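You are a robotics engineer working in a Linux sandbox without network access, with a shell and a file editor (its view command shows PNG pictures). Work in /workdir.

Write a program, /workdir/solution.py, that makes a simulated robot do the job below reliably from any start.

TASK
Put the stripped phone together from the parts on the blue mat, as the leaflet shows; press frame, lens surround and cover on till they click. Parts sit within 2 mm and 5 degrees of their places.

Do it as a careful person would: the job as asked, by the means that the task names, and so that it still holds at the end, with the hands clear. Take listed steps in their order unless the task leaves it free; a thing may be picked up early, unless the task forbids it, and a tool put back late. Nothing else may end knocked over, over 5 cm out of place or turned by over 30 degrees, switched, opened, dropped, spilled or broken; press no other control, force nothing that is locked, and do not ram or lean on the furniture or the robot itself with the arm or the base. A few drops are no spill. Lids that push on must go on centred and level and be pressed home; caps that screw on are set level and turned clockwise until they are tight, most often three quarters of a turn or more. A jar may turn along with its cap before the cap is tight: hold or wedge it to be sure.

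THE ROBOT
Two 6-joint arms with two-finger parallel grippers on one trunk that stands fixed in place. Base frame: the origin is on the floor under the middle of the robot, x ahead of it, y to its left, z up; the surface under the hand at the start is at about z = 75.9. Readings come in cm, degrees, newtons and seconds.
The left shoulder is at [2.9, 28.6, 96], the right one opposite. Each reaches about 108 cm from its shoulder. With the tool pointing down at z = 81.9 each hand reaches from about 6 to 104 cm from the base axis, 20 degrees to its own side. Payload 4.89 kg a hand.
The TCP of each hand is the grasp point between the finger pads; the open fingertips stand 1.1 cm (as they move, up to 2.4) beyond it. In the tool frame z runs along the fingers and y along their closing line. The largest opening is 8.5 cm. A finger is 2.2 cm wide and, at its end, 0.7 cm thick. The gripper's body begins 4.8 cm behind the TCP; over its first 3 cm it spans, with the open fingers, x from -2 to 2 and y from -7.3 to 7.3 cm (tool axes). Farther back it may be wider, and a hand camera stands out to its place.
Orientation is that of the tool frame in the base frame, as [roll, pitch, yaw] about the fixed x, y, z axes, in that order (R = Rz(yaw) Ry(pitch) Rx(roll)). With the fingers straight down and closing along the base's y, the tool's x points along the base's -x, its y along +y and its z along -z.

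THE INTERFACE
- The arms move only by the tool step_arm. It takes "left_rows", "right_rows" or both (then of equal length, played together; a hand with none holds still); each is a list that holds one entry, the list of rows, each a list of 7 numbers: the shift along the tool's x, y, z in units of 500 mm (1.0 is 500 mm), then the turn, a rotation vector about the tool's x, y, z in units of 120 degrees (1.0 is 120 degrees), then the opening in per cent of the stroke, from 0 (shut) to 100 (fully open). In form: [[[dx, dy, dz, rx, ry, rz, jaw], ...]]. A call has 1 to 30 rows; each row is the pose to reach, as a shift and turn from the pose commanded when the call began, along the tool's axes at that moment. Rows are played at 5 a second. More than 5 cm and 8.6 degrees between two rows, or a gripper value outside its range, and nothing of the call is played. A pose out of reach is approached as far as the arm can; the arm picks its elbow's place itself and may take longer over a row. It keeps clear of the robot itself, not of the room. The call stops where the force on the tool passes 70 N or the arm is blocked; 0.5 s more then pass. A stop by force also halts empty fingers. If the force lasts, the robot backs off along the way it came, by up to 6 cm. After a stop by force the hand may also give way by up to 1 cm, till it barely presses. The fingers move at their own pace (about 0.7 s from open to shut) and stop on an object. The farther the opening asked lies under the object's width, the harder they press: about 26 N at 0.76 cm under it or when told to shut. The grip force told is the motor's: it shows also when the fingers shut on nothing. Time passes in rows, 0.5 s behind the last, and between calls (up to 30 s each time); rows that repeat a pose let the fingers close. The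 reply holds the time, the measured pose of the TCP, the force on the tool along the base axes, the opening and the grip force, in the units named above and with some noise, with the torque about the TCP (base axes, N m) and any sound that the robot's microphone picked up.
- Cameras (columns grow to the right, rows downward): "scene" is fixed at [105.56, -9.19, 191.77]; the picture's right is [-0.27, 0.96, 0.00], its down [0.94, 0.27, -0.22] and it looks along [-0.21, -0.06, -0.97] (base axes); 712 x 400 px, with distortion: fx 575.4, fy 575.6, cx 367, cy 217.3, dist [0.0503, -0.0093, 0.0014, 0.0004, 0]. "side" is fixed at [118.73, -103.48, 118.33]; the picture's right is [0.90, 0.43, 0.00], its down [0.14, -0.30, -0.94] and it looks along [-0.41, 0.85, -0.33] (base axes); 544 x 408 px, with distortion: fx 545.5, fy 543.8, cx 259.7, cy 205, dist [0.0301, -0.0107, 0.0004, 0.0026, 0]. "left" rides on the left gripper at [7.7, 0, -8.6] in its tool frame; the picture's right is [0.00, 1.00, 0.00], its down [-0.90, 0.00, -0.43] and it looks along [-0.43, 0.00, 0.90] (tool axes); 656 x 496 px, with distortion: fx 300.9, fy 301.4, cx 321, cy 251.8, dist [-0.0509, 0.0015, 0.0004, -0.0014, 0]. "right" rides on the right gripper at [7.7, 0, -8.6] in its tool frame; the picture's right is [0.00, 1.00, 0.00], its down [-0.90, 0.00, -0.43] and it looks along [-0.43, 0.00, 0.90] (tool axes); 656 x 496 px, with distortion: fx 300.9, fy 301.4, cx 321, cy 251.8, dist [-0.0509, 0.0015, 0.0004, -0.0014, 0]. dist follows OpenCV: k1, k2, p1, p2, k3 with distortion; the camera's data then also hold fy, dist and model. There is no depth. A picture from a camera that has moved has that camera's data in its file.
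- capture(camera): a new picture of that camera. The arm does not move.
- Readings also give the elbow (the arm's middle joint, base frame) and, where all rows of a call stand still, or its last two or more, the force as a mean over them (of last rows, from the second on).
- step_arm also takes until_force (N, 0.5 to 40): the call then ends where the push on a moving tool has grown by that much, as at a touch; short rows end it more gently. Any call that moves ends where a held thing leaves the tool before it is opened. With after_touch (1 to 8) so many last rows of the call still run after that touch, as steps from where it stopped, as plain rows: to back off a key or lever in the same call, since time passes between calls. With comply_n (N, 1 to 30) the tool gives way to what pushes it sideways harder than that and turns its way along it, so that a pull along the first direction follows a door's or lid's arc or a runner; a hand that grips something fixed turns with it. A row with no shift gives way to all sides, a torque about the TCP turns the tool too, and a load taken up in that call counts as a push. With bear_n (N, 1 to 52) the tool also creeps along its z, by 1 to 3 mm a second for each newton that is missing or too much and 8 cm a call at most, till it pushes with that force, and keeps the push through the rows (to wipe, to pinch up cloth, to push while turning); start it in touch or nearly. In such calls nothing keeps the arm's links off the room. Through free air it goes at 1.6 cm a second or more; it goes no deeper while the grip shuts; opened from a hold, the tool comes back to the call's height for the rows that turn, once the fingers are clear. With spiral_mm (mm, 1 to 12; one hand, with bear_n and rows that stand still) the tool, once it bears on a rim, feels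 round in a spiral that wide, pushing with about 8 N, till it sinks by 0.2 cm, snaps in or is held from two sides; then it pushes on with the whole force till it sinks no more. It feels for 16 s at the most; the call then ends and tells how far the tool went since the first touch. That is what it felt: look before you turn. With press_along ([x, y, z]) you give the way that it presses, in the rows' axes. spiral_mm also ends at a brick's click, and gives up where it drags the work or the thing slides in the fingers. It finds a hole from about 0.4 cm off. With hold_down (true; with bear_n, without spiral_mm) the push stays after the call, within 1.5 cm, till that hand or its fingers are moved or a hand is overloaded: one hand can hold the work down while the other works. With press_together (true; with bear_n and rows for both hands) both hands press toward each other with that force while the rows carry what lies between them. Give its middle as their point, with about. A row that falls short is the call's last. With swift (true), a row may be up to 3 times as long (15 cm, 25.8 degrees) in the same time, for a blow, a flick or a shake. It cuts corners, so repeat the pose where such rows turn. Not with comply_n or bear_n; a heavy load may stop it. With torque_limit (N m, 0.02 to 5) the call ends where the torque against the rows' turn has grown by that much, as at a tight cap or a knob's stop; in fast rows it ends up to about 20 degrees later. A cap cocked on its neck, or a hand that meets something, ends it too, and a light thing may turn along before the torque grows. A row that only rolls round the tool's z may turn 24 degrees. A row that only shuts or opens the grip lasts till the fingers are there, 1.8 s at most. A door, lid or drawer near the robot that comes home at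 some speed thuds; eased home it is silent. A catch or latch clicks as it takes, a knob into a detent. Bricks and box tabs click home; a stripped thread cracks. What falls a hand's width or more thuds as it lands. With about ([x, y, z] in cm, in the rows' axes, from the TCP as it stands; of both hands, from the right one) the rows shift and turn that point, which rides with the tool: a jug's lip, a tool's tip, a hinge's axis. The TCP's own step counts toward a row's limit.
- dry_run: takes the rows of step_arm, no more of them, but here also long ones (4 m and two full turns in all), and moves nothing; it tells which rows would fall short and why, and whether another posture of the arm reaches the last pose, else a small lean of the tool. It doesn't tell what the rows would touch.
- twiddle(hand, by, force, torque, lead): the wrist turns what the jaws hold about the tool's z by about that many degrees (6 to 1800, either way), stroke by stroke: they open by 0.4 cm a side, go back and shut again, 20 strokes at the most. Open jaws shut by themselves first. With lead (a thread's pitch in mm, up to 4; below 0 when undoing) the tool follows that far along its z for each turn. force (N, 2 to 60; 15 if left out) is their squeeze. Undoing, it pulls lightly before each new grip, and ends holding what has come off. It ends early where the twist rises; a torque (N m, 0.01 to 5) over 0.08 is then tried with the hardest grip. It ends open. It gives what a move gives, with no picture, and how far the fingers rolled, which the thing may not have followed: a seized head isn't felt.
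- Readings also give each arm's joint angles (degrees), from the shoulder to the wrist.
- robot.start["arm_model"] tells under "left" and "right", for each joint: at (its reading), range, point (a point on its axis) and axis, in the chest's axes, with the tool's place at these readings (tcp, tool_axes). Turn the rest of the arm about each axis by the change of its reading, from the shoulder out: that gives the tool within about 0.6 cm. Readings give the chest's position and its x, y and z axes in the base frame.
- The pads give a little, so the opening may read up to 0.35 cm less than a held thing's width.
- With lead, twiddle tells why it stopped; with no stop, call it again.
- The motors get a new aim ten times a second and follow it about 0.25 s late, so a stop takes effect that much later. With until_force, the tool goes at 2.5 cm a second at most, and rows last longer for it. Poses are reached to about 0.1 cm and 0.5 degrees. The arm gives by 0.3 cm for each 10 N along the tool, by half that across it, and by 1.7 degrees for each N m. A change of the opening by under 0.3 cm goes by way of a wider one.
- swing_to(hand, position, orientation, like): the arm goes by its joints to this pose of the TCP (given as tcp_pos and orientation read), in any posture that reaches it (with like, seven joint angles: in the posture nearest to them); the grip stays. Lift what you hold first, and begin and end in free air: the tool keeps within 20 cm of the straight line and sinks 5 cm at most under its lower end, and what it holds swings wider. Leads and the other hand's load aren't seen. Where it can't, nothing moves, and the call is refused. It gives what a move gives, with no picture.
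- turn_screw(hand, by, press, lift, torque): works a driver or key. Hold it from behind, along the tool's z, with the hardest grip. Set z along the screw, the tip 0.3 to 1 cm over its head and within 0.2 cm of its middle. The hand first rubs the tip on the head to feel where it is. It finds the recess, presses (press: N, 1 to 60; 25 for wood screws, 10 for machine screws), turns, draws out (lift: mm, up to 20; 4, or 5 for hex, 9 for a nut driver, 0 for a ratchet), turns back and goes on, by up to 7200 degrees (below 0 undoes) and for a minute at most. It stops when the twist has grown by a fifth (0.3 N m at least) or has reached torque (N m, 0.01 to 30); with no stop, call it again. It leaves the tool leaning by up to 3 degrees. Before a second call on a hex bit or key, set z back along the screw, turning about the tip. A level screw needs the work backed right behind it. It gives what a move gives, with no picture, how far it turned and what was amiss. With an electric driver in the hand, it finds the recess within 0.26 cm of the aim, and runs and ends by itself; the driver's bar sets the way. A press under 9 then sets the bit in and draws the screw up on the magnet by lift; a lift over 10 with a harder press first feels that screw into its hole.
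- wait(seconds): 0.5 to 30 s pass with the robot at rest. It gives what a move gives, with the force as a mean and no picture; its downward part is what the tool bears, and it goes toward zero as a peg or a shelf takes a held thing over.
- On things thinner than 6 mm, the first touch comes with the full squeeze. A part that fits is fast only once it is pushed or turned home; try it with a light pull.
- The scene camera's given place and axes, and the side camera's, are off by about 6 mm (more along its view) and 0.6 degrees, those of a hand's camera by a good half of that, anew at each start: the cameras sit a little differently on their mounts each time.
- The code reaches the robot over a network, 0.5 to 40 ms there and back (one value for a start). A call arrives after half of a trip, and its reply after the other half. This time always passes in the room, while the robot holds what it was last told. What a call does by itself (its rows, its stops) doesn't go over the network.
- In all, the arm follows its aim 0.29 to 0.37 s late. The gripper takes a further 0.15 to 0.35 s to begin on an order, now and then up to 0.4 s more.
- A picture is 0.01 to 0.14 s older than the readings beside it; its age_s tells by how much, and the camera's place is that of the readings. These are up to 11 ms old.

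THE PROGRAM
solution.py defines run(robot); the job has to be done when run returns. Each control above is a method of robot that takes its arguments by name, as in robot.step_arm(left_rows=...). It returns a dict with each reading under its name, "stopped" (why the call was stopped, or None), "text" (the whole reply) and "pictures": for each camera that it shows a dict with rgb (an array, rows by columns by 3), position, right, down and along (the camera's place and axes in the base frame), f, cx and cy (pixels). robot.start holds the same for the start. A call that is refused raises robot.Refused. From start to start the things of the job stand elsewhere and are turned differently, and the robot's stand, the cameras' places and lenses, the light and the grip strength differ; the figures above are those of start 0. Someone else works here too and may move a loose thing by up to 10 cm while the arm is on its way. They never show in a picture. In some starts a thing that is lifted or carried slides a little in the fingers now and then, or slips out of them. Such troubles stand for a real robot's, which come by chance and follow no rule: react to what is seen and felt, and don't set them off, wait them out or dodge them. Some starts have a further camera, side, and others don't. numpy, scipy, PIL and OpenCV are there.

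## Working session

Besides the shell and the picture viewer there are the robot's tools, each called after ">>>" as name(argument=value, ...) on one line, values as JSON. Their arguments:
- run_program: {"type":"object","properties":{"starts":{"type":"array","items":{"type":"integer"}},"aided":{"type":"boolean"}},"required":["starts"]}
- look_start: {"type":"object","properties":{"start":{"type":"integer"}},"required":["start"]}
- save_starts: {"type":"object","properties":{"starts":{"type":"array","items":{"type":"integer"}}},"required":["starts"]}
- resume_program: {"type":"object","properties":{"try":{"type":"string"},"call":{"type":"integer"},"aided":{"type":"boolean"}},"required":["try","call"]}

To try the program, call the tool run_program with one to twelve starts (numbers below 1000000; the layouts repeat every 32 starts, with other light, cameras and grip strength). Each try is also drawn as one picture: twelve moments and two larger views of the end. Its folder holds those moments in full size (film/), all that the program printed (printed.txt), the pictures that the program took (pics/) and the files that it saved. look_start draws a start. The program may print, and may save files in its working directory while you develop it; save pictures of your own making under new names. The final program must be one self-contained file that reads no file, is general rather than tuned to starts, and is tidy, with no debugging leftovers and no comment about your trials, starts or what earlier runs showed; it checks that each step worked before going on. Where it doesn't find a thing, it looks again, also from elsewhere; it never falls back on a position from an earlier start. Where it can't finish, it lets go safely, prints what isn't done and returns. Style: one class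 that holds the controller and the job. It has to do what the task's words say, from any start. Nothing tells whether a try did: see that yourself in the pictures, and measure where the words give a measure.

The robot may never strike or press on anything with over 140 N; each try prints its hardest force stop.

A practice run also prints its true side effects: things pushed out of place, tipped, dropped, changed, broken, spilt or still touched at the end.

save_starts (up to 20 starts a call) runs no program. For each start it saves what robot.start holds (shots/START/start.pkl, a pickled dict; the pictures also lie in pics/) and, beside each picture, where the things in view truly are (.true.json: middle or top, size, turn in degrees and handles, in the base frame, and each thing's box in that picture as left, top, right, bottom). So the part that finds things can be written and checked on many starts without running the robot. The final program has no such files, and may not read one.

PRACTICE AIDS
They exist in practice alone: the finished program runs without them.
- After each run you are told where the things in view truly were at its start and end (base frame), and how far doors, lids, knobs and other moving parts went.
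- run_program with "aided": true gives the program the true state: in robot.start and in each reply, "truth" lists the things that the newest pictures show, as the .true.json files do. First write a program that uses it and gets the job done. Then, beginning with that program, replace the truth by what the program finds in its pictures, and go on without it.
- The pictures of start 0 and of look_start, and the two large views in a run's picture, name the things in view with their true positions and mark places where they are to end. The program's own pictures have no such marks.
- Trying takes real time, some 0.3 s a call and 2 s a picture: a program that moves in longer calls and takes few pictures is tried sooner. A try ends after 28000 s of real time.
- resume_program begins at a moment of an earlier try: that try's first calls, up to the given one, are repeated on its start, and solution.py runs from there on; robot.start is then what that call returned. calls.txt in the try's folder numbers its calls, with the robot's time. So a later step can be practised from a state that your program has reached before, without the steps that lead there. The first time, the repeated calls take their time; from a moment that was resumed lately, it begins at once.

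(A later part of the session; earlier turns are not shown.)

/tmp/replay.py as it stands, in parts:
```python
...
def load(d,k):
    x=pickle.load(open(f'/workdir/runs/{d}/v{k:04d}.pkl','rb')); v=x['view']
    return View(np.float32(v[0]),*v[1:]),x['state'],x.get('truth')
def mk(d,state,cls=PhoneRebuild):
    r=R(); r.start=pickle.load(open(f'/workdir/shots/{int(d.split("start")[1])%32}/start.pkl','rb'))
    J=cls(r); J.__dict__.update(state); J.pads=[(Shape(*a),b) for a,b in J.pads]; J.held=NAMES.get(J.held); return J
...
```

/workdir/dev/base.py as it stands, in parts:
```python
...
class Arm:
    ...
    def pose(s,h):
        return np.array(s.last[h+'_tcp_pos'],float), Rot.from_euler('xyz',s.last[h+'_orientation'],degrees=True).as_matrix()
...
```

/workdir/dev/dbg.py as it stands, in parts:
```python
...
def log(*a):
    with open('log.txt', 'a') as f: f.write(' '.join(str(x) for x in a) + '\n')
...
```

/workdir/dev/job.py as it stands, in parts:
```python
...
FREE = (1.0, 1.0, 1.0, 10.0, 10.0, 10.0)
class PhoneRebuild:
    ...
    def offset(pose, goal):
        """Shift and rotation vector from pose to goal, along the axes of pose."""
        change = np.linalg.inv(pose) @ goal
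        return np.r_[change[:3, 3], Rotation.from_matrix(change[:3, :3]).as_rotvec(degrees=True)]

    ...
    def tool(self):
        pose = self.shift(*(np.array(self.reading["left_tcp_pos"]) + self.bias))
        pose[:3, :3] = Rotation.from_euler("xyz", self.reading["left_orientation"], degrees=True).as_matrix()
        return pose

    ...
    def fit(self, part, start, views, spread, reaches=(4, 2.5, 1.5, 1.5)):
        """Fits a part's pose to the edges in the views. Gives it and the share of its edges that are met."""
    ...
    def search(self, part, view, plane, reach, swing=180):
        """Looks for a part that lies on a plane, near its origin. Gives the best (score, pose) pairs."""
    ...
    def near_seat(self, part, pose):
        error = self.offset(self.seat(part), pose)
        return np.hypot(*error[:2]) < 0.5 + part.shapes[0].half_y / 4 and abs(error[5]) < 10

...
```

```bash
cd /workdir; sed -n 720,1157p dev/job.py
```

```text
    def survey(self):
        """Finds the loose parts in views of the whole mat, the large ones first."""
        targets = [self.mat @ self.shift(0, y, PAD_LEVEL) for y in (17, 0, -17)]
        self.overview, places = [], {}
        for target in targets:
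            tool = self.viewpoint(target[:3, 3], self.yaw(self.mat), 15)
            if tool is not None:
                self.travel(tool, opening=STROKE)
            self.overview.append(self.look())
        for part in sorted(self.loose(), key=lambda part: -part.shapes[0].half_y):
            found = [(score * (1 if self.outside(MAT, self.offset(self.mat, pose)) < 0 else 0.6), pose)
                     for view, target in zip(self.overview, targets)
                     for score, pose in self.search(part, view, target, 15)]
            for score, pose in sorted(found, key=lambda pair: -pair[0]):
                if score > 0.28 and not self.on_phone(pose) and all(
                        self.outside(other.shapes[0], self.offset(place, pose)) > 0 for other, place in places.items()):
                    places[part] = self.poses[part.name] = self.upright(part, pose)
                    break
        self.pads = self.pads or [(pad, pose) for part, pose in places.items() for pad in self.pads_of(part)]

    @staticmethod
    def pads_of(part):
        halves = np.array([part.shapes[0].half_x, part.shapes[0].half_y])
        return BARS if part is FRAME else [Shape("body", 0, 0, *(halves - np.clip(halves / 4, 0.2, 0.5)), 0, 0)]

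    # ---- finding a part again

    def candidates(self, part, view, guess, reach):
        """Poses near the guess at which a view may show the part, level or else leaning on something."""
        heights = self.mat[2, 3] - guess[2, 3] + np.array([MAT_LEVEL, PAD_LEVEL, -0.2, 0.4])
        found = [pair for z in heights for pair in self.search(part, view, self.shift(z=z) @ guess, reach)[:3]]
        if max((score for score, _ in found), default=0) < 0.55:
            swing = 32 if part.shapes[0].half_y > 2 else 180
            for z in heights[1:]:
                for lean in (-24, -12, 12, 24):
                    for turn in (self.turn(x=lean), self.turn(y=lean)):
                        found += self.search(part, view, self.shift(z=z - 0.3) @ guess @ turn, reach, swing)[:1]
        found = [(score - self.doubt(part, pose, guess), pose) for score, pose in found
                 if score > 0.22 and (self.on_phone(guess, 2.5) or not self.on_phone(pose))]
        found.sort(key=lambda pair: -pair[0])
        return [self.upright(part, pose) for score, pose in found[:8] if score > found[0][0] - 0.3]

    def doubt(self, part, pose, guess):
        """What speaks against a pose: its distance from the guess, and that nothing known would bear it there."""
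        underside = self.apply(pose, self.footprint(part, 25) * 0.96)
        sunk = (self.ground(underside, part) - underside[:, 2]).max()
        misfit = max(-sunk, 0) if self.on_phone(pose) else abs(sunk)
        return 0.02 * np.hypot(*self.offset(guess, pose)[:2]) + min(misfit, 0.25)

    def merit(self, part, pose, views, spread):
        """Fits a part to the views. Gives how well its edges and colours are met, and the pose."""
        pose, share = self.fit(part, pose, views, spread)
        return share * self.likeness(part, pose, views), pose

    def tilted(self, part, rough, views):
        """Fits a part with all freedom. That alone gains some merit, which is taken off."""
        merit, pose = self.merit(part, rough, views, FREE)
        return merit - (0.1 if self.tilt(pose) > 1 + 5 / part.shapes[0].half_x else 0.25), pose

    def refine(self, part, rough, views):
        """Fits a part from a rough pose in the ways that it may lie: tilted, level, or flat on mat or pad."""
        merit, free = self.tilted(part, self.fit(part, rough, views, FREE, (8, 5, 3))[0], views)
        level_merit, level = self.merit(part, self.levelled(free), views, LEVEL)
        return [(merit, free), (level_merit - 0.03, level),
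                *(self.merit(part, self.levelled(free, z), views, SLIDING)
                  for z in self.mat[2, 3] + np.array([MAT_LEVEL, PAD_LEVEL]) if abs(z - free[2, 3]) < 0.6)]

    def rock(self, part, fit, views):
        """Betters a poor fit by nudging it and tipping it about its sides, whose two edges are easily mixed up."""
        body = part.shapes[0]
        hinges = [self.turn(z=side) @ self.shift(body.half_y if side % 180 else body.half_x) for side in SIDES]
        moves = [hinge @ self.turn(y=angle) @ np.linalg.inv(hinge) for hinge in hinges for angle in (-9, -4, 4, 9)]
        moves += [self.shift(*(length * way)) for way in np.eye(3) for length in (-0.4, 0.4)]
        while fit[0] < 0.78:
            better = max((self.tilted(part, fit[1] @ move, views) for move in moves), key=lambda fit: fit[0])
            if better[0] < fit[0] + 0.02:
                break
            fit = better
        return fit

    def mistaken(self, part, pose, merit):
        """Whether a find is something else: it is stuck in the fixture, or was there before the part left its place."""
        underside = self.apply(pose, self.footprint(part) * 0.7)
        sunk = (self.highest([(shape, self.mat) for shape in SOLID], underside) - underside[:, 2]).max()
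        if self.on_phone(pose) and part.shapes[0].half_x < 1.5 and sunk > 0.12:
            return True
        place, views = self.earlier
        return (place is not None and np.hypot(*self.offset(place, pose)[:2]) > 1
                and any(self.merit(part, pose, [view], NUDGED)[0] > 0.7 * merit for view in views))

    def locate(self, part, guess, reach=4.5):
        """Looks at a part from three sides, near a guess. Gives its pose however it lies, or None."""
        tool = self.grasp(part, self.levelled(guess), plain=True)[0]
        last = self.yaw(self.mat) if tool is None else self.twist(tool)[0]
        inward = self.yaw(self.mat) + np.copysign(90, self.offset(self.mat, guess)[1])
        first = min(last - 90, last + 90, key=lambda twist: abs(twist - inward) + abs(twist) / 10)
        views, poses = [], [guess]
        for twist, distance in zip(np.linspace(first, last, 3), (9, 5.5, 5.5)):
            target = np.clip(self.offset(self.mat, poses[0])[:3], (-20, -VIEW_HALF, PAD_LEVEL), (20, VIEW_HALF, 0.4))
            tool = self.viewpoint(self.apply(self.mat, target), twist, distance)
            if tool is not None and self.travel(tool, opening=0):
                views.append(self.look())
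                if len(views) == 1:
                    poses = self.candidates(part, views[0], self.levelled(guess), reach)
                if not poses:
                    return None
        return self.choose(part, poses, views, guess) if views else None

    def choose(self, part, poses, views, guess):
        """Of the fits from some rough poses, the likeliest that is really the part."""
        fits = [fit for pose in poses for fit in self.refine(part, pose, views)]
        if part.shapes[0].half_y > 2:
            leaning = [fit for fit in fits if self.tilt(fit[1]) > 1]
            if leaning and max(merit for merit, _ in fits) < 0.78:
                fits.append(self.rock(part, max(leaning, key=lambda fit: fit[0]), views))
        fits.sort(key=lambda fit: self.doubt(part, fit[1], guess) - fit[0])
        return next((pose for merit, pose in fits if merit > 0.36 and not self.mistaken(part, pose, merit)), None)

    def find(self, part):
        """Looks for a part where it was last, then all over the mat, then on the phone if it has been carried."""
        last = self.poses.get(part.name)
        pose = None if last is None else self.locate(part, last)
        if pose is None:
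            self.survey()
            if self.poses.get(part.name) is not last:
                pose = self.locate(part, self.poses[part.name])
        if pose is None and self.hold is not None:
            pose = self.locate(part, self.mat, 9) if not self.near_seat(part, last) else last
        return pose

    # ---- taking a part

    def grips(self, part, pose):
        """Ways to grip a part: their cost, the pose of the middle between the fingertips, and the width."""
        body = part.shapes[0]
        depth = np.clip(pose[2, 3] - self.mat[2, 3] - MAT_LEVEL - 0.03, -0.02, 0.3)
        for side in SIDES:
            half_length, half_width = (body.half_y, body.half_x) if side % 180 else (body.half_x, body.half_y)
            if 2 * half_width > STROKE - 0.6:
                continue
            face, cost = pose @ self.turn(z=side), 5 * bool(side % 180)
            seated = self.seat(part) @ self.turn(z=side) @ self.shift(z=2.7) @ DOWN
            detour = abs(self.twist(face @ DOWN)[0]) / 15 + 20 * (not self.allowed(seated))
            slope = np.arcsin(face[2, 1])
            for roll in np.linspace(0, slope, 1 + int(abs(slope) / 0.06)):
                cos, sin = np.cos(roll), abs(np.sin(roll))
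                tips = body.z / 2 * cos - half_width * sin - body.z + part.tips
                for along in np.linspace(-1, 1, 7) * max(0.9, 0.7 * half_length):
                    yield (cost + detour + 60 * sin + 2 * abs(along), face @ self.shift(along, 0, body.z / 2)
                           @ self.turn(x=-np.degrees(roll)) @ self.shift(z=tips), 2 * half_width * cos + body.z * sin)
            for lean in range(10, 60, 5):
                rise, height = np.tan(np.radians(lean)), depth + body.z / 2
                corner = (min(height / rise, 2 * FINGER_HALF) - height * rise) / 2
                for skew in range(-30, 31, 10) if half_width < 1.5 else (0,):
                    cos, sin = np.cos(np.radians(skew)), abs(np.sin(np.radians(skew)))
                    yield (cost + 30 + 1.5 * abs(skew), face @ self.turn(z=skew) @ self.shift(corner, 0, -depth)
                           @ self.turn(y=lean) @ self.shift(-FINGER_HALF), 2 * (half_width * cos + half_length * sin))

    def grasp(self, part, pose, plain=False):
        """The best pose of the tool to grip a part, the width there, and by how much other things keep it up."""
        costs, tips, widths = (np.array(column) for column in zip(*self.grips(part, pose)))
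        costs += [self.tilt(tip) for tip in tips]
        lifts = np.zeros(len(costs))
        if not plain:
            corners = np.array([self.apply(tip, self.fingers(width, FINGER_GAP)) for tip, width in zip(tips, widths)])
            lifts = np.maximum((self.ground(corners, part, 0.05) - corners[..., 2]).max(axis=1), 0)
            costs += 100 * lifts + 300 * np.maximum(lifts - 0.12, 0)
            for failed in self.failed_grasps:
                costs += 15 * (np.abs(tips - failed)[:, :3].max(axis=(1, 2)) < 0.4)
        for index in np.argsort(costs):
            tool = tips[index] @ self.shift(z=self.fingertip(widths[index])) @ DOWN
            if self.allowed(tool):
                return tool, widths[index], lifts[index]
        return None, None, np.inf

    def lower_fingers(self, tool, opening, lift):
        """Sinks the fingers beside a part from a height, till they are at a pose or touch something."""
        self.disturbed |= self.on_phone(tool)
        if not self.travel(self.shift(z=lift + 0.5) @ tool, opening=opening):
            return False
        return self.feel(tool[2, 3] + 0.1, TOUCH) or self.settle(tool, 0.12, 0.03)

    def pick(self, part, pose):
        """Grips a part and lifts it. Tells whether it is in the hand."""
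        tool, width, lift = self.grasp(part, pose)
        if tool is None or not self.lower_fingers(tool, width + 2 * FINGER_GAP, lift):
            return False
        hold = np.linalg.inv(tool) @ pose
        hold[::2, 3] = (np.linalg.inv(self.tool()) @ pose)[::2, 3]
        short = max(self.tool()[2, 3] - tool[2, 3], lift)
        narrow = min(width, 2 * np.abs(hold[1, :2]).round() @ (part.shapes[0].half_x, part.shapes[0].half_y))
        if short < lift + 0.25:
            self.grip(narrow - (0.65 if short < 0.12 else 0.35))
            if self.reading["left_finger_force"] > 3 and narrow - 0.3 < self.width() < width + 0.3:
                self.held, self.hold = part, hold
                if self.go(self.shift(z=1.0) @ self.aim, step=0.4):
                    self.check_hold()
                    return True
        self.failed_grasps.append(tool @ DOWN @ self.shift(z=-self.fingertip(width)))
        self.let_go()
        return False

    def pusher(self, edge, face):
        """The pose of the shut fingertips just behind a point of an edge, to push it along the x of a face."""
        start = edge - (FINGER_THICK + FINGER_GAP) * face[:3, 0]
        twist = self.yaw(face) % 180 - 90
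        for tips in self.leanings(start, twist, 31):
            tips[2, 3] += edge[2] - self.apply(tips, self.fingers(0))[:, 2].min()
            if self.allowed(tips @ self.shift(z=self.fingertip(0)) @ DOWN):
                return tips
        return None

    def shoves(self, part, pose):
        """Ways to push a part with the shut fingers, at its edge or in a large hole: cost, tool pose and stretch."""
        body = part.shapes[0]
        halves = body.half_x, body.half_y, 0
        holes = [shape for shape in part.shapes if shape.kind == "hole" and shape.half_y > 1.3]
        for way, side in zip(np.array([(1, 0, 0), (0, 1, 0), (-1, 0, 0), (0, -1, 0)]), SIDES):
            face = self.turn(z=self.yaw(pose) + side)
            tried = sum(face[:3, 0] @ heading > 0.8 for heading in self.shoved)
            front = self.apply(pose, (way + np.outer(np.linspace(-0.85, 0.85, 9), way[[1, 0, 2]])) * halves)
            edges = [-way * halves] + [way * (hole.half_x, hole.half_y, 0) + (hole.x, hole.y, 0) for hole in holes]
            for edge in self.apply(pose, edges):
                tips, lift, cramped = self.pusher(edge, face), -0.15, np.inf
                for distance in np.arange(0.5, 8.1, 0.5) if tips is not None else ():
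                    stretch = distance * face[:3, 0]
                    corners, moved = self.apply(tips, self.fingers(0)) + stretch, self.shift(*stretch) @ pose
                    lift = max(lift, (self.ground(corners, part, 0.1) - corners[:, 2]).max() + 0.04)
                    tool = self.shift(z=lift) @ tips @ self.shift(z=self.fingertip(0)) @ DOWN
                    if (lift > 0.6 * body.z or (self.ground(front + stretch, part) > front[:, 2] + 0.15).any()
                            or self.outside(MAT, self.offset(self.mat, moved)) > -2
                            or not self.allowed(self.shift(*stretch) @ tool)):
                        break
                    just_before, cramped = cramped, self.grasp(part, moved)[2]
                    if distance > 1:
                        yield distance + 10 * tried + 50 * np.minimum((just_before, cramped), 0.5).sum(), tool, stretch

    def make_room(self, part, pose):
        """Pushes a part along if there is no room to grip it, or gripping fails again. Tells whether it did so."""
        failures = len(self.failed_grasps)
        if len(self.shoved) >= (failures + 3 if self.grasp(part, pose)[2] > 0.2 else failures // 4):
            return False
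        _, tool, stretch = min(self.shoves(part, pose), key=lambda shove: shove[0], default=(None,) * 3)
        if tool is None:
            return False
        heading = stretch / np.linalg.norm(stretch)
        self.shoved.append(heading)
        if self.lower_fingers(tool, 0, part.shapes[0].z + 0.15):
            for _ in range(int((np.linalg.norm(stretch) + FINGER_GAP) / 0.2)):
                if np.hypot(*self.force()[:2]) > 4 or not self.go(self.shift(*(0.2 * heading)) @ self.aim, rest=2):
                    break
            self.poses[part.name] = self.shift(*((self.aim - tool)[:2, 3] - FINGER_GAP * heading[:2])) @ pose
            self.go(self.shift(*(-0.3 * heading)) @ self.aim, rest=0)
        return True

    def check_hold(self):
        """Sees how the part sits in the fingers; a large one also shows if it has slid or tipped."""
        view, across = self.look(), np.abs(self.hold[1, :2])
        snug = (*(0.3 - 0.27 * across), 0.02, *(0.1 + 0.4 * across), 0.5)
        pose, share = self.fit(self.held, view.tool @ self.hold, [view], snug)
        if self.held.shapes[0].half_x > 1.5:
            slid = self.fit(self.held, view.tool @ self.hold, [view], FREE, (12, 8, 4, 2.5, 1.5))
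            if slid[1] > share + 0.08:
                pose, share = slid
        if share > 0.55:
            self.hold = np.linalg.inv(view.tool) @ pose

    def let_go(self):
        if self.held:
            self.poses[self.held.name], self.held = self.resting(self.held, self.tool() @ self.hold), None
        self.grip(self.width() + 0.6)
        self.go(self.shift(z=1.0) @ self.aim, step=0.5, rest=0)

    def free_spot(self):
        """Where the held part can lie flat and within easy reach: on the bare mat on its way, or else on a pad."""
        part, here = self.held, self.levelled(self.tool() @ self.hold, 0.0)
        places = self.apply(self.mat, [(x, y, MAT_LEVEL) for x in np.arange(-11, 11.1, 0.5) for y in range(-22, 23)])
        body = self.footprint(part, 3 + int(1.5 * part.shapes[0].half_y)) @ here[:3, :3].T
        fingers = self.fingers(2 * part.shapes[0].half_y, FINGER_GAP) @ here[:3, :3].T
        points = places[:, None] + np.vstack([body, fingers])
        costs = sum(weight * (self.ground(points, part, margin) > points[..., 2] + 0.03).any(axis=1)
                    for margin, weight in ((0.3, 1000), (0.8, 6), (1.5, 3)))
        costs += 1000 * (self.outside(MAT, self.apply(np.linalg.inv(self.mat), points)) > -0.4).any(axis=1)
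        costs = costs + sum(np.linalg.norm((places - end[:3, 3])[:, :2], axis=1) for end in (here, self.seat(part)))
        spots = [self.shift(*(place - here[:3, 3])) @ here for place in places[costs.argsort()[:(costs < 1000).sum()]]]
        spots += [pose for pad, pose in self.pads if pad in self.pads_of(part)]
        spots += [spot @ self.turn(z=180) for spot in spots]
        return next((spot for spot in spots if self.allowed(spot @ np.linalg.inv(self.hold))
                     and self.posture(spot @ self.shift(z=3) @ DOWN)[0] > 1.5), self.resting(part, here))

    def set_down(self):
        """Lays the held part down flat, to be gripped anew."""
        tool = self.free_spot() @ np.linalg.inv(self.hold)
        if self.travel(self.shift(z=self.fingers_stop(tool) + 0.4) @ tool):
            self.feel(tool[2, 3] - 0.3, TOUCH)
        self.let_go()

    def fingers_stop(self, tool):
        """How far above a pose of the tool the fingertips meet what is under them."""
        corners = self.apply(tool, (0, 0, self.fingertip(self.width())) - self.fingers(self.width(), -0.1))
        return max(0.0, (self.ground(corners, self.held) - corners[:, 2]).max())

    # ---- putting a part in

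    def measure(self, part):
        """Looks at what is to carry a part, from above the seat, and updates its pose."""
        base = part.base
        self.travel(self.seat(part) @ self.shift(1.5, 0, 4.8) @ DOWN, opening=STROKE)
        view = self.look()
        pose, share = self.fit_widely(base, self.poses[base.name], [view], SLIDING)
        if share > 0.45:
            self.poses[base.name] = pose
        self.earlier = self.earlier or (self.poses.get(part.name), [*self.overview, view])

    def seating(self):
        """The pose of the tool that puts the held part in its seat, if the hand is upright and reaches there."""
        tool = self.seat(self.held) @ np.linalg.inv(self.hold)
        return tool if self.tilt(tool) < 5 and self.allowed(tool) else None

    def put_in(self):
        """Lowers the held part into its seat as far as the fingers go, and lets go. Tells whether it got there."""
        part = self.held
        if self.seating() is None or not self.travel(self.shift(z=part.rim + 0.9) @ self.seating()):
            return False
        self.check_hold()
        tool = self.seating()
        if tool is None or not self.settle(self.shift(z=part.rim + 0.25) @ tool, 0.06, 0.15):
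            return False
        self.settle(self.shift(z=self.fingers_stop(tool) - 0.08) @ tool, 0.03, 0.1)
        self.let_go()
        self.poses[part.name] = self.seat(part)
        return True

    def touch(self, pose, spot, force):
        """Sets the shut fingers on a spot of a part that is thought to lie at a pose. Gives how much higher it is."""
        top = self.apply(pose, spot)
        tool = self.shift(*top) @ self.turn(z=self.yaw(self.mat)) @ self.shift(z=self.fingertip(0)) @ DOWN
        if self.opening or np.abs(self.offset(tool, self.aim)[:2]).max() > 0.1 or self.push() > 2 * force:
            self.ease_off()
            self.travel(self.shift(z=0.5) @ tool, opening=0)
        self.feel(tool[2, 3] - 0.25 - force / STIFFNESS, force)
        return self.tip_height() - top[2]

    def press(self, part):
        """Presses a part home, harder only till it clicks. Gives how high it stands, and whether it is in."""
        due = [other for other in LEAFLET[LEAFLET.index(part)::-1] if other.clicks] if part.clicks else []
        height = self.touch(self.seat(part), part.presses[0], TOUCH)
        if height < 0.2 and self.catches < len(due):
            for other, spot in [(other, spot) for other in due for spot in other.presses]:
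                if self.catches < len(due):
                    self.press_on(other, spot, len(due))
            height = self.touch(self.seat(part), part.presses[0], TOUCH)
        self.ease_off()
        return height, abs(height) < FLUSH * (1.5 if part.clicks else 1) and self.catches >= len(due)

    def press_on(self, part, spot, catches):
        """Presses on a spot of a part with growing force, till so many catches hold."""
        self.touch(self.seat(part), spot, TOUCH)
        for force in (5, 8, 12, 18):
            if self.catches < catches:
                self.feel(self.aim[2, 3] - 0.5, force)

    def slide(self, part, pose):
        """Drags a part that lies at a pose to its seat with the fingertips, and rubs it round till it sinks in."""
        self.touch(pose, part.presses[0], 3.5)
        end = self.levelled(self.seat(part), 0.0) @ np.linalg.inv(self.levelled(pose, 0.0)) @ self.aim
        angles = np.arange(1, 25) * np.pi / 4
        spiral = [self.shift(*(0.016 * angle * np.array([np.cos(angle), np.sin(angle)]))) @ end for angle in angles]
        self.go(end, *spiral, end, step=0.25)
        self.ease_off()
        self.poses[part.name] = self.seat(part)

    def install(self, part):
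        """Takes a part from wherever it lies to its seat, over again till it is felt to be in."""
        self.failed_grasps, self.shoved, slides, proud = [], [], 0, False
        self.earlier = self.hold = None
        for _ in range(16):
            if self.held:
                self.set_down()
            self.measure(part)
            pose = self.locate(part, self.seat(part), 1.2) if proud else self.find(part)
            if pose is None and proud:
                pose = self.seat(part) @ self.shift(z=part.rim / 2)
            if pose is None:
                continue
            self.poses[part.name], proud = pose, False
            if self.near_seat(part, pose) and slides < 2:
                slides += 1
                self.slide(part, pose)
            elif self.make_room(part, pose):
                continue
            elif self.pick(part, pose) and self.put_in():
                slides = 0
            else:
                if self.failed_grasps and not self.held and len(self.failed_grasps) % 3 == 0:
                    self.survey()
                continue
            height, home = self.press(part)
            if not home and height > -FLUSH:
                self.slide(part, self.seat(part))
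                height, home = self.press(part)
            if home:
                self.done.append(part.name)
                return True
            proud = height > -FLUSH
        return False

    def assemble(self):
        """Goes by the leaflet. If the fingers had to reach into the chassis, its parts are felt again at the end."""
        self.survey()
        inner = LEAFLET[:LEAFLET.index(FRAME)]
        for _ in range(2 * len(LEAFLET)):
            if self.disturbed and self.loose()[:1] == [FRAME]:
                self.done = [part.name for part in inner if self.press(part)[1]]
                self.disturbed = False
            if not self.loose() or not self.install(self.loose()[0]):
                break

    def finish(self):
        """Lays down what is still held, takes the hand away, and tells how far the job has come."""
        if self.held:
            self.set_down()
        if self.mat is not None:
            self.travel(self.mat @ self.shift(-10, 5, 22) @ DOWN, opening=STROKE)
        missing = [part.name for part in self.loose()]
        print("Not in place: " + ", ".join(missing) + "." if missing else "The phone is put together.")

    def run(self):
        try:
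            if self.find_chassis():
                self.assemble()
        except self.robot.Refused as refusal:
            print(f"The robot refused a call: {refusal}")
        self.finish()


def run(robot):
    PhoneRebuild(robot).run()
```

```bash
cd /workdir; cat dev/dbg.py dev/mk.py; cat /tmp/edlib.py /tmp/brief.sh /tmp/fin.py /tmp/t_tilt.py /tmp/replay.py
```

```text
# ======== debug wrapper (development only)
import pickle, time, json, os, sys, traceback
np.set_printoptions(suppress=True, precision=3, linewidth=220)
CFG = json.load(open('/workdir/dev/cfg.json'))
def log(*a):
    with open('log.txt', 'a') as f: f.write(' '.join(str(x) for x in a) + '\n')
class Proxy:
    def __init__(s, r): s.r = r; s.start = r.start; s.Refused = r.Refused; s.n = 0; s.last = None; s.truth = r.start.get('truth'); s.hook = None
    def __getattr__(s, name):
        f = getattr(s.r, name)
        def call(**kw):
            if s.hook and name == 'step_arm': s.hook(kw)
            out = f(**kw); s.n += 1
            if out.get('truth'): s.truth = out['truth']
            if name != 'capture':
                with open('steps.txt', 'a') as h:
                    h.write(f"{s.n} t={out.get('clock')} p={out.get('left_tcp_pos')} o={out.get('left_orientation')} F={out.get('left_mean force', out.get('left_force'))} M={out.get('left_moment')} w={out.get('left_grip_width')} g={out.get('left_finger_force')} from={np.round(s.job.aim[:3,3]-s.job.bias,2)} rows={len(kw.get('left_rows',[[]])[0])}\n")
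                extra = [l for l in out['text'].split('\n') if not any(l.startswith(k) for k in ('left_', 'right_', 'clock', 'chest', 'left joints allow', 'right joints allow'))]
                extra = ' | '.join(l for l in extra if l.strip())
                if out['stopped'] or extra: log(f'  [{s.n}] TEXT', out['stopped'], extra[:400])
            return out
        return call
NAMES = {p.name: p for p in LEAFLET}
class Debug(PhoneRebuild):
    depth = 0
    def rel(s, pose):
        return None if pose is None else (s.offset(s.mat, pose) if s.mat is not None else s.offset(np.eye(4), pose))
    def say(s, *a): log(f'[{s.robot.n}]' + ' ' * s.depth, *a)
    def look(s):
        v = s._view = super().look(); s.k = s.robot.n
        pickle.dump(dict(view=(v.rgb.astype(np.uint8), *v[1:]), state=s.state(), truth=s.robot.truth), open(f'v{s.k:04d}.pkl', 'wb'))
        if s.robot.truth and s.mat is not None:
            things = s.robot.truth['things'] if isinstance(s.robot.truth, dict) else s.robot.truth
            cur = {t['name']: (t['centre'], t.get('yaw'), t.get('tilt'), t.get('foot_top_z')) for t in things if 'size' in t}
            old = s.__dict__.setdefault('_truth', {})
            for k, t in cur.items():
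                if k in old and old[k] != t: s.say('   TRUTH', k, t)
            old.update(cur)
        return v
    def state(s):
        d = {k: v for k, v in s.__dict__.items() if k not in ('robot', 'reading', 'depth', 'overview', 'earlier') and not k.startswith('_')}
        return d | {'pads': [(tuple(a), b) for a, b in s.pads], 'held': s.held and s.held.name}
    def fit(s, part, pose, views, spread, *a, **k):
        p, share = super().fit(part, pose, views, spread, *a, **k)
        if not s.quiet: s.say(f'fit {part.name} v{s.k} n={len(views)} share={share:.2f}', s.rel(p), 'moved', s.offset(pose, p))
        s._fit = part, p, views[-1]
        return p, share
    quiet = 0
    def fit_widely(s, part, pose, views, spread):
        s.quiet += 1; p, share = super().fit_widely(part, pose, views, spread); s.quiet -= 1
        s.say(f'fitw {part.name} v{s.k} share={share:.2f}', s.rel(p), 'moved', s.offset(pose, p)); s._fit = part, p, views[-1]
        return p, share
    def reconcile(s, *a):
        r = super().reconcile(*a); s.say('fix', s.offset(np.eye(4), s.mount_fix), 'pose', s.offset(np.eye(4), r)); return r
    def mistaken(s, part, pose, merit):
        s.quiet += 1; r = super().mistaken(part, pose, merit); s.quiet -= 1
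        s.say(f'VETO {merit:.2f}' if r else f'accept {merit:.2f}', s.rel(pose)); return r
    def draw(s, part=None, p=None, v=None):
        if part is None: part, p, v = s._fit
        pts = s.contour(part, p, v)[0]
        if len(pts):
            px = s.project(v, s.apply(p, pts)); lo = np.maximum(px.min(0) - 25, 0).astype(int); hi = (px.max(0) + 25).astype(int)
            im = v.rgb[lo[1]:hi[1], lo[0]:hi[0], ::-1].astype(np.uint8); z = max(1, int(640 / max(im.shape)))
            im = cv2.resize(im, None, fx=z, fy=z, interpolation=cv2.INTER_CUBIC)
            for q in px: cv2.circle(im, tuple(np.rint(((q - lo + .5) * z - .5) * 16).astype(int).tolist()), 14, (0, 0, 255), -1, cv2.LINE_AA, 4)
            cv2.imwrite(f'f{s.k:04d}_{part.name.replace(" ", "_")}.jpg', im)
    def measure(s, part):
        r = super().measure(part); s.draw(); return r
    def check_hold(s):
        r = super().check_hold(); s.draw(); s.say('hold', s.offset(DOWN, s.hold) if s.held else None); return r
    def locate(s, part, guess, *a):
        s.depth += 1; r = super().locate(part, guess, *a); s.depth -= 1
        if r is not None: s.draw(part, r, s._view)
        s.say('locate', part.name, '->', s.rel(r), None if r is None else r[:3, 3]); return r
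    def refine(s, *a):
        s.quiet += 1; r = super().refine(*a); s.quiet -= 1; b = max(r, key=lambda f: f[0]); s.say(f'refine {b[0]:.2f}', s.rel(b[1])); return r
    def search(s, part, view, plane, *a, **k):
        f = super().search(part, view, plane, *a, **k)
        if s.tilt(plane) < 1: s.say(f'search {part.name}', *[f'{sc:.2f}@{s.rel(p)[[0,1,2,5]].round(1)}' for sc, p in f[:3]])
        return f
    def grasp(s, part, pose, plain=False):
        r = super().grasp(part, pose, plain)
        if not plain and not s.quiet: s.say('grasp', None if r[0] is None else (s.offset(pose, r[0] @ DOWN), round(float(r[1]), 2), round(float(r[2]), 2)))
        return r
    def make_room(s, *a):
        s.quiet += 1; r = super().make_room(*a); s.quiet -= 1
        if r: s.say('MAKE_ROOM', a[0].name, '-> True', s.rel(s.poses[a[0].name])[:2])
        return r
    def settle(s, goal, *a, **k):
        n = s.robot.n; r = super().settle(goal, *a, **k)
        s.say(f'settle x{s.robot.n-n} err', s.tool()[:3, 3] - goal[:3, 3], s.offset(goal, s.tool())[3:], f'F={s.push():.1f}'); return r
    def feel(s, lowest, force, *a, **k):
        n = s.robot.n; r = super().feel(lowest, force, *a, **k)
        s.say(f'feel({force}) {r} x{s.robot.n-n} tips={s.tip_height()-s.mat[2,3]:.3f} at', s.rel(s.tool())[:2], s.reading.get('left_mean force'), 'catches', s.catches); return r
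    def grip(s, o, *a, **k):
        r = super().grip(o, *a, **k); s.say(f'grip {o:.2f} -> {s.width()} g={s.reading["left_finger_force"]} F={s.reading.get("left_mean force")} tips={s.tip_height()-s.mat[2,3]:.3f}'); return r
    def attend(s):
        held = s.held; r = super().attend()
        if held and not s.held: s.say('!!! LOST', held.name, s.rel(s.poses[held.name]))
        return r
    def install(s, part):
        pickle.dump(dict(state=s.state(), overview=[(v.rgb.astype(np.uint8), *v[1:]) for v in s.overview], n=s.robot.n, start={k: v for k, v in s.robot.start.items() if k != 'pictures'}), open(f'state_{LEAFLET.index(part)}.pkl', 'wb'))
        s.say('=== INSTALL', part.name, 't', s.reading['clock'])
        if CFG.get('stop') == LEAFLET.index(part): return False
        return super().install(part)
def wrap(name):
    def method(s, *a, **k):
        s.depth += 1; r = getattr(super(Debug, s), name)(*a, **k); s.depth -= 1
        shown = s.rel(r) if isinstance(r, np.ndarray) and r.shape == (4, 4) else r
        s.say(name.upper(), getattr(a[0], 'name', '') if a else '', '->', shown); return r
    setattr(Debug, name, method)
for name in CFG['wrap']:
    if hasattr(PhoneRebuild, name): wrap(name)
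def run(robot):
    t = time.time(); P = Proxy(robot)
    try:
        if CFG.get('resume'):
            d = pickle.load(open(CFG['resume'], 'rb')); P.start = d['start']; P.n = d['n']
            J = Debug(P); P.job = J; J.__dict__.update(d['state']); J.pads = [(Shape(*a), b) for a, b in J.pads]; J.held = NAMES.get(J.held)
            J.overview = [View(np.float32(v[0]), *v[1:]) for v in d.get('overview', [])]
            if 'left_tcp_pos' in robot.start: J.reading = robot.start
            else: J.go()
            if CFG.get('exp'):
                exec(open(CFG['exp']).read(), globals() | {'J': J})
            else:
                for part in J.loose():
                    if not J.install(part): break
                J.finish()
        else:
            J = Debug(P); P.job = J
            if CFG.get('exp'): exec(open(CFG['exp']).read(), globals() | {'J': J})
            else: J.run()
    except Exception:
        log(traceback.format_exc()); print(traceback.format_exc()[-600:])
    print('calls', P.n, 'clock', J.reading['clock'], 'catches', J.catches, f'real {time.time()-t:.0f}s')
import sys,json
cfg=dict(wrap=['calibrate','survey','pick','set_down','free_spot','put_in','press','slide'])
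for a in sys.argv[1:]:
    if '=' in a:
        k,v=a.split('=',1); cfg[k]=int(v) if v.lstrip('-').isdigit() else v
json.dump(cfg,open('/workdir/dev/cfg.json','w'))
s=open('/workdir/dev/job.py').read()
if 'final' not in sys.argv: s+=open('/workdir/dev/dbg.py').read()
open('/workdir/solution.py','w').write(s)
p='/workdir/dev/job.py'; s=open(p).read()
def rep(a,b,n=1):
    global s
    assert s.count(a)==n,(s.count(a),a); s=s.replace(a,b)
def between(a,b,new):
    global s
    i=s.index(a); j=s.index(b,i); s=s[:i]+new+s[j:]
def save():
    open(p,'w').write(s)
    for i,l in enumerate(s.split('\n')):
        if len(l)>120: print('long',i+1,len(l))
#!/bin/bash
# usage: brief.sh RUN [starts]
cd /workdir/runs; r=$1; shift
for d in $(if [ $# -gt 0 ]; then for s in "$@"; do echo ${r}_start$s; done; else ls -d ${r}_start*; fi); do echo "#### $d"
grep -E "INSTALL|LOST|PICK|PUT_IN|PRESS |SLIDE|SET_DOWN|TEXT|locate.*None|SURVEY|Traceback|MAKE_ROOM.*True" $d/log.txt | sed -E 's/^ *\[[0-9]+\] *//; s/np.float64\((-?[0-9]\.[0-9]{2})[0-9]*(e-[0-9]+)?\)/\1\2/; s/np\.//g; s/logic board|small camera|large camera|socket board|vibration motor|loudspeaker|battery|inner frame|lens surround|cover//; s/ +-> +/ /; s/=== INSTALL +t ([0-9]+).*/|\1:/; s/TEXT None heard: //; s/TEXT stopped in row.*held thing left.*/<left>/; /hardest press of base.*stops so far: [0-9]+$/d; s/TEXT stopped in row ([0-9]+).{13}: (.{20}).*/<\2>/; s/TEXT None left hand out of reach.*/<reach>/; s/PICK True/P/; s/PICK False/p-FAIL/; s/PUT_IN True/I/; s/PUT_IN False/i/; s/SET_DOWN None/D/; s/SLIDE None/S/; s/MAKE_ROOM True/SHOVE/; s/PRESS \((.*), True_?\)/\1/; s/PRESS \((.*), False_?\)/\1!/; s/SURVEY None/survey/; s/locate None None/notfound/; s/!!! LOST +\[ *([-0-9.]+) +([-0-9.]+).*/LOST(\1,\2)/' | tr '\n' ' ' | cut -c1-1200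; echo; done
import sys,glob,pickle,numpy as np
# last true pose of every part, against the chassis, from the saved views of aided runs
SEAT={'logic board':(5.745,0),'small camera':(4.875,2),'large camera':(6.625,2),'socket board':(-6.6,-0.375),'vibration motor':(-6.05,-2.69),'phone loudspeaker':(-6.6,2.32),'phone battery':(-0.85,0)}
for d in sorted(glob.glob(f'/workdir/runs/{sys.argv[1]}_start*')):
    last={}
    for f in sorted(glob.glob(d+'/v*.pkl'))[-14:]:
        t=pickle.load(open(f,'rb'))['truth']; th=t['things'] if isinstance(t,dict) else t
        cur={x['name']:x for x in th}
        if 'phone chassis' in cur: c=cur['phone chassis']['centre']
        for n in SEAT:
            if n in cur and 'phone chassis' in cur: x=cur[n]; last[n]=(np.hypot(x['centre'][0]-c[0]-SEAT[n][0],x['centre'][1]-c[1]-SEAT[n][1]),x['centre'][2],x['yaw']+90,x['tilt'])
    print(d.split('_')[-1].ljust(9),' | '.join(f'{last[n][0]:.2f} {last[n][1]} {last[n][2]:.0f} {last[n][3]}' if n in last else '?' for n in SEAT))
from replay import *
import time,os
def cases(d,name):
    K=keys(d); L=open(f'/workdir/runs/{d}/log.txt').read().split('\n')
    for l in L:
        m=re.match(r'\[(\d+)\] locate (.*?) -> (.*)',l)
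        if not m or m[2]!=name: continue
        k=int(m[1]); i=K.index(k); vs=[load(d,q) for q in K[i-2:i+1]]
        if any(v[0].opening>1 for v in vs): continue
        yield k,vs
if __name__=='__main__':
 name=sys.argv[1]; part=NAMES[name]
 for d in sys.argv[2:]:
  old=None
  for k,vs in cases(d,name):
    t=true_of(vs[-1][2],name)
    if t is None or t[2]<int(os.environ.get('MIN',3)) or t==old: continue
    old=t
    J=mk(d,vs[0][1]); views=[v[0] for v in vs]; guess=J.poses[name]; J.earlier=(None,[])
    if np.hypot(*(views[0].tool[:2,3]-guess[:2,3]))>12: guess=J.seat(part)
    t0=time.time()
    p=J.choose(part,J.candidates(part,views[0],J.levelled(guess),4.5),views,guess)
    if p is None: print(d,k,t,'NONE'); continue
    e=J.apply(p,(0,0,part.shapes[0].z/2))-t[0]
    print(d[4:],k,t[2],f'-> {J.tilt(p):.1f} m={J.merit(part,p,views,NUDGED)[0]:.2f} d={J.doubt(part,p,guess):.2f} err',e,f'{time.time()-t0:.0f}s','' if abs(J.tilt(p)-t[2])<1.6 and abs(e).max()<0.2 else 'BAD')
import sys,pickle,glob,re,numpy as np,importlib
sys.path.insert(0,'/workdir/dev')
np.set_printoptions(suppress=True, precision=2, linewidth=200)
import job
from job import *
NAMES={p.name:p for p in (*LEAFLET,CHASSIS)}
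TN={'logic board':'logic board','large camera':'large camera','small camera':'small camera','socket board':'socket board','loudspeaker':'phone loudspeaker','vibration motor':'vibration motor','battery':'phone battery','inner frame':'inner frame','lens surround':'lens surround','cover':'teal phone cover','chassis':'phone chassis'}
class R: pass
def load(d,k):
    x=pickle.load(open(f'/workdir/runs/{d}/v{k:04d}.pkl','rb')); v=x['view']
    return View(np.float32(v[0]),*v[1:]),x['state'],x.get('truth')
def mk(d,state,cls=PhoneRebuild):
    r=R(); r.start=pickle.load(open(f'/workdir/shots/{int(d.split("start")[1])%32}/start.pkl','rb'))
    J=cls(r); J.__dict__.update(state); J.pads=[(Shape(*a),b) for a,b in J.pads]; J.held=NAMES.get(J.held); return J
def true_of(truth,name):
    if not truth: return None
    th=truth['things'] if isinstance(truth,dict) else truth
    return next(((t['centre'],t['yaw']+90,t['tilt']) for t in th if t['name']==TN[name]),None)
def keys(d): return [int(f[-8:-4]) for f in sorted(glob.glob(f'/workdir/runs/{d}/v*.pkl'))]
```

```bash
cd /workdir; cat > /tmp/t_hold0.py <<'E'
import re,glob,sys
for d in sorted(glob.glob('/workdir/runs/02[15]_start*')+glob.glob('/workdir/runs/019*')):
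    L=open(d+'/log.txt').read().split('\n')
    for i,l in enumerate(L):
        if re.match(r'\[\d+\] +hold',l):
            fits=[x for x in L[i-3:i] if re.match(r'\[\d+\] +fit .* n=1',x)]
            if len(fits)>=2:
                a,b=fits[-2:]
                sa,sb=(float(re.search(r'share=([\d.]+)',x)[1]) for x in (a,b))
                if sb>sa+0.08 or sa<0.6:
                    nm=re.search(r'fit (.*?) v(\d+)',a)
                    print(d[14:],nm[1][:7],nm[2],sa,re.sub(r' +',' ',a.split('moved')[1]),sb,re.sub(r' +',' ',b.split('moved')[1]),'at',re.sub(r' +',' ',re.search(r'\[[^\]]*\] moved',a)[0])[:22])
E
python3 /tmp/t_hold0.py | wc -l; python3 /tmp/t_hold0.py | cut -c1-200 | head -70
```

```text
41
019_start0 battery 384 0.78  [-0.017 0.005 0.002 -0.001 0.059 -0.055] 0.96  [-0.413 -0.071 0.371 -2.285 -4.436 -1.397] at [-0.881 0.016 1.148 0.
019_start0 lens su 486 0.81  [ 0.003 -0.002 -0.002 0.001 0.096 -0.038] 0.92  [ 0.054 -0.002 -0.057 0.806 0.412 -0.159] at [ 5.719 2.013 1.49 -0.
019_start10 lens su 505 0.81  [ 0.008 -0. 0.002 0.002 -0.039 0.061] 0.93  [-0.046 0.028 0.079 5.379 0.187 0.256] at [ 5.8 1.916 1.339 -0.0
019_start10 cover 561 0.64  [ 0. 0.025 0.009 0.008 0.313 -0.226] 0.87  [ 0.004 0.014 0.099 1.855 -0.398 -0.012] at [ 1.745 24.377 0.271 -
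019_start13 lens su 334 0.77  [-0.008 -0.001 0.002 -0.004 0.025 0.038] 0.86  [-0.085 -0.011 0.095 -3.537 0.554 0.164] at [5.706 1.981 1.461 0.0
019_start13 cover 374 0.76  [-0.002 -0.009 0.014 -0.005 0.294 0.211] 0.88  [-0.003 -0.009 0.071 -0.674 -0.228 0.081] at [ 1.829 24.223 0.23 -0
019_start19 logic b 44 0.51  [-0.015 -0.092 0.002 0.01 -0.127 -0.475] 0.88  [ 0.231 -0.108 -0.01 -0.393 0.379 -0.391] at [ 7.511 -13.139 0.132 
019_start2 battery 418 0.83  [-0.051 0.004 -0.006 -0.009 0.173 0.233] 1.06  [-0.016 -0.016 -0.081 -0.512 -0.499 0.391] at [ -2.506 -12.296 0.227
019_start2 inner f 450 0.67  [-0.006 0.014 -0.031 0.01 -1.171 0.307] 0.94  [-0.008 -0.01 -0.141 -0.36 -0.306 0.086] at [ 0.139 12.813 0.197 0
019_start2 lens su 493 0.63  [-0.001 -0.011 -0.001 0.002 -0.061 -0.106] 0.94  [ 0.086 -0.068 0.033 -10.265 0.272 -0.39 ] at [ -4.469 -20.884 0.194
019_start2 lens su 517 0.84  [ 0.017 -0.01 -0.001 -0.001 -0.009 0.01 ] 0.92  [ 0.097 -0.013 -0.079 0.227 0.566 -0.074] at [ 3.544 -8.099 -0.546 
019_start2 cover 550 0.73  [-0.073 -0.018 -0.014 -0.002 -0.491 -0.02 ] 0.95  [-0.075 -0.037 -0.106 2.137 -0.399 -0.059] at [ 1.953 24.253 0.151 -
019_start7 battery 290 0.29  [-0.046 -0.007 -0. -0. -0.002 -0.041] 0.72  [ 0.037 -0.066 0.203 0.208 -3.995 0.986] at [ -2.434 -12.596 0.26 
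019_start7 inner f 326 0.59  [ 0.024 0.043 -0.013 0.01 -0.296 -0.238] 0.92  [ 0.022 -0.134 -0.054 0.53 -0.008 -0.183] at [-0.115 12.831 0.16 -0
019_start7 lens su 358 0.41  [-0.033 0.013 0. -0. -0.014 -0.042] 0.46  [ 0.693 -0.048 -0.74 3.688 -4.3 -0.963] at [ -4.217 -20.846 0.153
019_start7 lens su 360 0.37  [-0.029 0.01 0. 0. -0.022 -0.002] 0.46  [ 0.559 -0.08 -0.791 -3.533 -7.928 -1.261] at [ 5.741 1.854 1.5 -0.0
019_start7 cover 391 0.8  [-0.034 -0.087 -0.001 -0.022 -0.142 0.596] 0.94  [-0.031 -0.152 -0.015 1.923 0.18 0.401] at [ 1.465 24.312 0.269 -
019_start9 logic b 46 0.82  [ 0.031 -0.006 0.004 0.025 -0.185 -0.55 ] 0.91  [ 0.031 -0.006 0.007 0.77 0.062 -0.487] at [ 7.838 -12.964 0.159 
019_start9 battery 343 0.78  [-0.018 0.004 0.004 0.001 -0.006 -0.101] 1.03  [-0.364 -0.025 0.075 1.508 1.388 0.302] at [-0.758 -0.031 1.09 -0
021_start14 battery 393 1.03  [-0.113 -0.002 0.01 -0.002 0.079 0.093] 1.13  [-0.457 -0.024 0.087 2.698 0.463 0.078] at [-0.928 -0.046 1.152 0
021_start14 lens su 482 0.75  [ 0.003 0.003 0. -0.001 -0.041 -0.003] 0.84  [ 0.024 -0.011 -0.048 -2.772 0.22 -0.101] at [5.486 1.982 1.387 0.0
021_start19 lens su 349 0.81  [ 0.012 -0.001 -0.003 0.003 0.08 -0.056] 0.91  [ 0.039 0.015 -0.021 3.415 -0.075 -0.011] at [ 5.902 1.976 1.44 0.0
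021_start19 cover 386 0.59  [-0.019 -0.013 0.022 -0.007 1.279 0.083] 0.85  [-0.017 -0.022 0.17 -0.674 0.211 -0.083] at [ 1.829 24.38 0.142 0.
021_start2 lens su 514 0.87  [-0. -0. 0.001 -0.002 0.014 0.019] 0.97  [-0.031 -0.018 0.024 -4.059 0.386 0.101] at [ 5.803 2.127 1.38 0.1
021_start3 lens su 371 0.75  [ 0.092 0.006 0.002 -0.003 -0.059 0.061] 0.88  [ 0.043 -0.016 0.039 -4.209 0.087 0.117] at [ -4.254 -20.832 0.181
021_start3 cover 405 0.7  [-0.028 -0.008 0.014 -0.001 0.731 0.148] 0.87  [-0.026 -0. 0.139 -0.99 -0.335 0.047] at [ 1.777 24.29 0.162 -0
021_start36 battery 316 0.85  [-0.005 0.001 0. 0. 0.002 0.009] 0.99  [-0.588 -0.169 0.529 3.896 0.404 0.002] at [-0.776 -0.088 1.069 0
021_start48 battery 407 0.85  [-0.005 0. 0.002 -0.001 -0.009 0.032] 1.09  [-0.556 -0.135 0.543 -1.068 -0.15 0.132] at [-0.839 -0.015 1.136 0
021_start54 lens su 496 0.54  [-0.006 0.001 0.002 -0.001 -0.019 0.054] 0.83  [ 0.06 -0.028 0.12 -4.397 1.506 0.423] at [ -4.529 -20.913 0.153
021_start60 lens su 434 0.73  [ 0.01 0.002 0. 0.003 0.023 -0.007] 0.95  [-0.036 0.032 0.085 5.877 0.774 -0.121] at [ 5.658 1.89 1.588 0.0
021_start62 logic b 90 0.78  [-0.012 0.028 -0.006 -0.03 0.54 0.732] 0.95  [-0.038 0.032 -0.029 -1.701 2.313 0.162] at [-4.492 -7.02 0.921 5.
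021_start62 lens su 546 0.66  [ 0.135 0.006 0.002 -0.002 -0.057 0.077] 0.86  [ 0.121 -0.022 0.05 -5.229 0.161 0.422] at [ -4.445 -20.873 0.247
025_start11 cover 177 0.68  [-0.064 -0.021 -0.004 -0. -0.262 0.355] 1.01  [ 0.089 -0.034 -0.028 0.783 -1.911 -0.072] at [-1.828 21.032 -0.065 
025_start14 inner f 290 0.59  [-0.028 -0.047 -0.014 -0.006 -0.553 -0.054] 0.84  [-0.032 0.003 -0.211 1.112 0.004 0.114] at [-0.044 7.412 0.603 -6
025_start15 logic b 45 0.87  [ 0.067 0.016 0.01 0.036 -0.33 -0.818] 0.96  [ 0.009 0.011 0.094 1.849 -0.065 -0.012] at [ 7.732 -13.041 0.236 
025_start15 logic b 64 0.79  [ 0.005 0.001 -0.002 -0.231 0.003 0.471] 0.9  [ 0.002 -0.124 -0.154 -0.755 -0.264 0.76 ] at [ 7.056 -8.716 -0.006 
025_start25 battery 332 0.79  [-0.142 -0.004 0.011 -0.001 0.102 0.001] 0.91  [-0.535 -0.143 0.43 1.238 0.969 0.089] at [-1.024 -0.118 1.116 -
025_start3 battery 47 0.94  [ 0.031 -0.004 0.006 0.003 0.024 0.007] 1.19  [-0.002 0.006 0.135 -0.287 -0.351 -0.147] at [ -2.482 -12.472 0.146
025_start38 battery 298 0.87  [-0.083 0.009 0.001 -0. 0.077 0.065] 1.0  [-0.433 -0.075 0.5 -5.33 -4.51 -1.46 ] at [-1.016 -0.027 1.039 -
025_start4 inner f 107 0.85  [-0.006 -0.015 0.018 0.021 0.631 -0.558] 1.05  [-0.008 -0.016 0.04 1.949 0.577 -0.131] at [-0.117 10.63 -0.133 5
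025_start8 cover 289 0.61  [-0.025 0.003 -0.021 0.005 -1.196 -0.087] 0.87  [-0.024 -0.026 -0.146 0.98 -0.146 -0.171] at [ 1.32 18.993 0.193 0.
```

```bash
cd /workdir; cat > /tmp/t_hold.py <<'E'
from replay import *
import os
rows=[]
for d in sorted(os.listdir('/workdir/runs')):
    if d[:3] not in ('019','020','021','025'): continue
    L=open(f'/workdir/runs/{d}/log.txt').read().split('\n')
    prev=None
    for l in L:
        m=re.match(r'\[(\d+)\] +hold',l)
        if not m: continue
        k=int(m[1])
        try: v,st,tr=load(d,k)
        except Exception as e: continue
        if not st['held']: continue
        J=mk(d,st); part=J.held; pose=v.tool@J.hold
        second=J.near_seat(part,pose) and pose[2,3]>J.mat[2,3]+0.5
        across=np.abs(J.hold[1,:2])
        snug=(*(0.3-0.27*across),0.02,*(0.1+0.4*across),0.5)
        loose=(*(1.0-0.97*across),0.15,*(0.1+10*across),0.5)
        a=J.fit(part,pose,[v],(0.003,0.003,1e-3,1e-3,1e-3,0.05),(1.5,1.5)); b=J.fit(part,pose,[v],snug); c=J.fit(part,pose,[v],loose,(12,8,4,2.5,1.5)); e=J.fit(part,pose,[v],FREE,(12,8,4,2.5,1.5))
        rows.append((d,k,part.name,second,a[1],b[1],c[1],e[1],J.offset(pose,b[0]),J.offset(pose,c[0]),J.offset(pose,e[0])))
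pickle.dump(rows,open('/tmp/holds.pkl','wb'))
print(len(rows))
E
cd /tmp; time python3 t_hold.py; cat > /tmp/t_hold2.py <<'E'
import pickle,numpy as np
np.set_printoptions(suppress=True, precision=2, linewidth=200)
rows=pickle.load(open('/tmp/holds.pkl','rb'))
for name in dict.fromkeys(r[2] for r in rows):
  for sec in (0,1):
    R=[r for r in rows if r[2]==name and r[3]==sec]
    sh=np.array([r[4:8] for r in R]); mv=np.array([np.hypot(*r[8][:2]) for r in R])
    print(name[:10].ljust(10),sec,len(R),'still',np.percentile(sh[:,0],[0,10,50]),'snug',np.percentile(sh[:,1],[0,10,50]),'moved',np.round(np.percentile(mv,[50,80,90,100]),3))
print()
for r in rows:
    if r[3] and (np.hypot(*r[8][:2])>0.04 or r[6]>r[5]+0.08): print(r[0][:3],r[0][9:],r[1],r[2][:9],np.array(r[4:8]),r[8][:2],r[9][[0,1,2,4]])
E
python3 t_hold2.py
```

```text
Traceback (most recent call last):
  File "/tmp/t_hold.py", line 6, in <module>
    L=open(f'/workdir/runs/{d}/log.txt').read().split('\n')
      ~~~~^^^^^^^^^^^^^^^^^^^^^^^^^^^^^^
FileNotFoundError: [Errno 2] No such file or directory: '/workdir/runs/020_start37/log.txt'

real	0m47.079s
user	0m45.061s
sys	0m0.516s
Traceback (most recent call last):
  File "/tmp/t_hold2.py", line 3, in <module>
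    rows=pickle.load(open('/tmp/holds.pkl','rb'))
                     ~~~~^^^^^^^^^^^^^^^^^^^^^^^
FileNotFoundError: [Errno 2] No such file or directory: '/tmp/holds.pkl'
```

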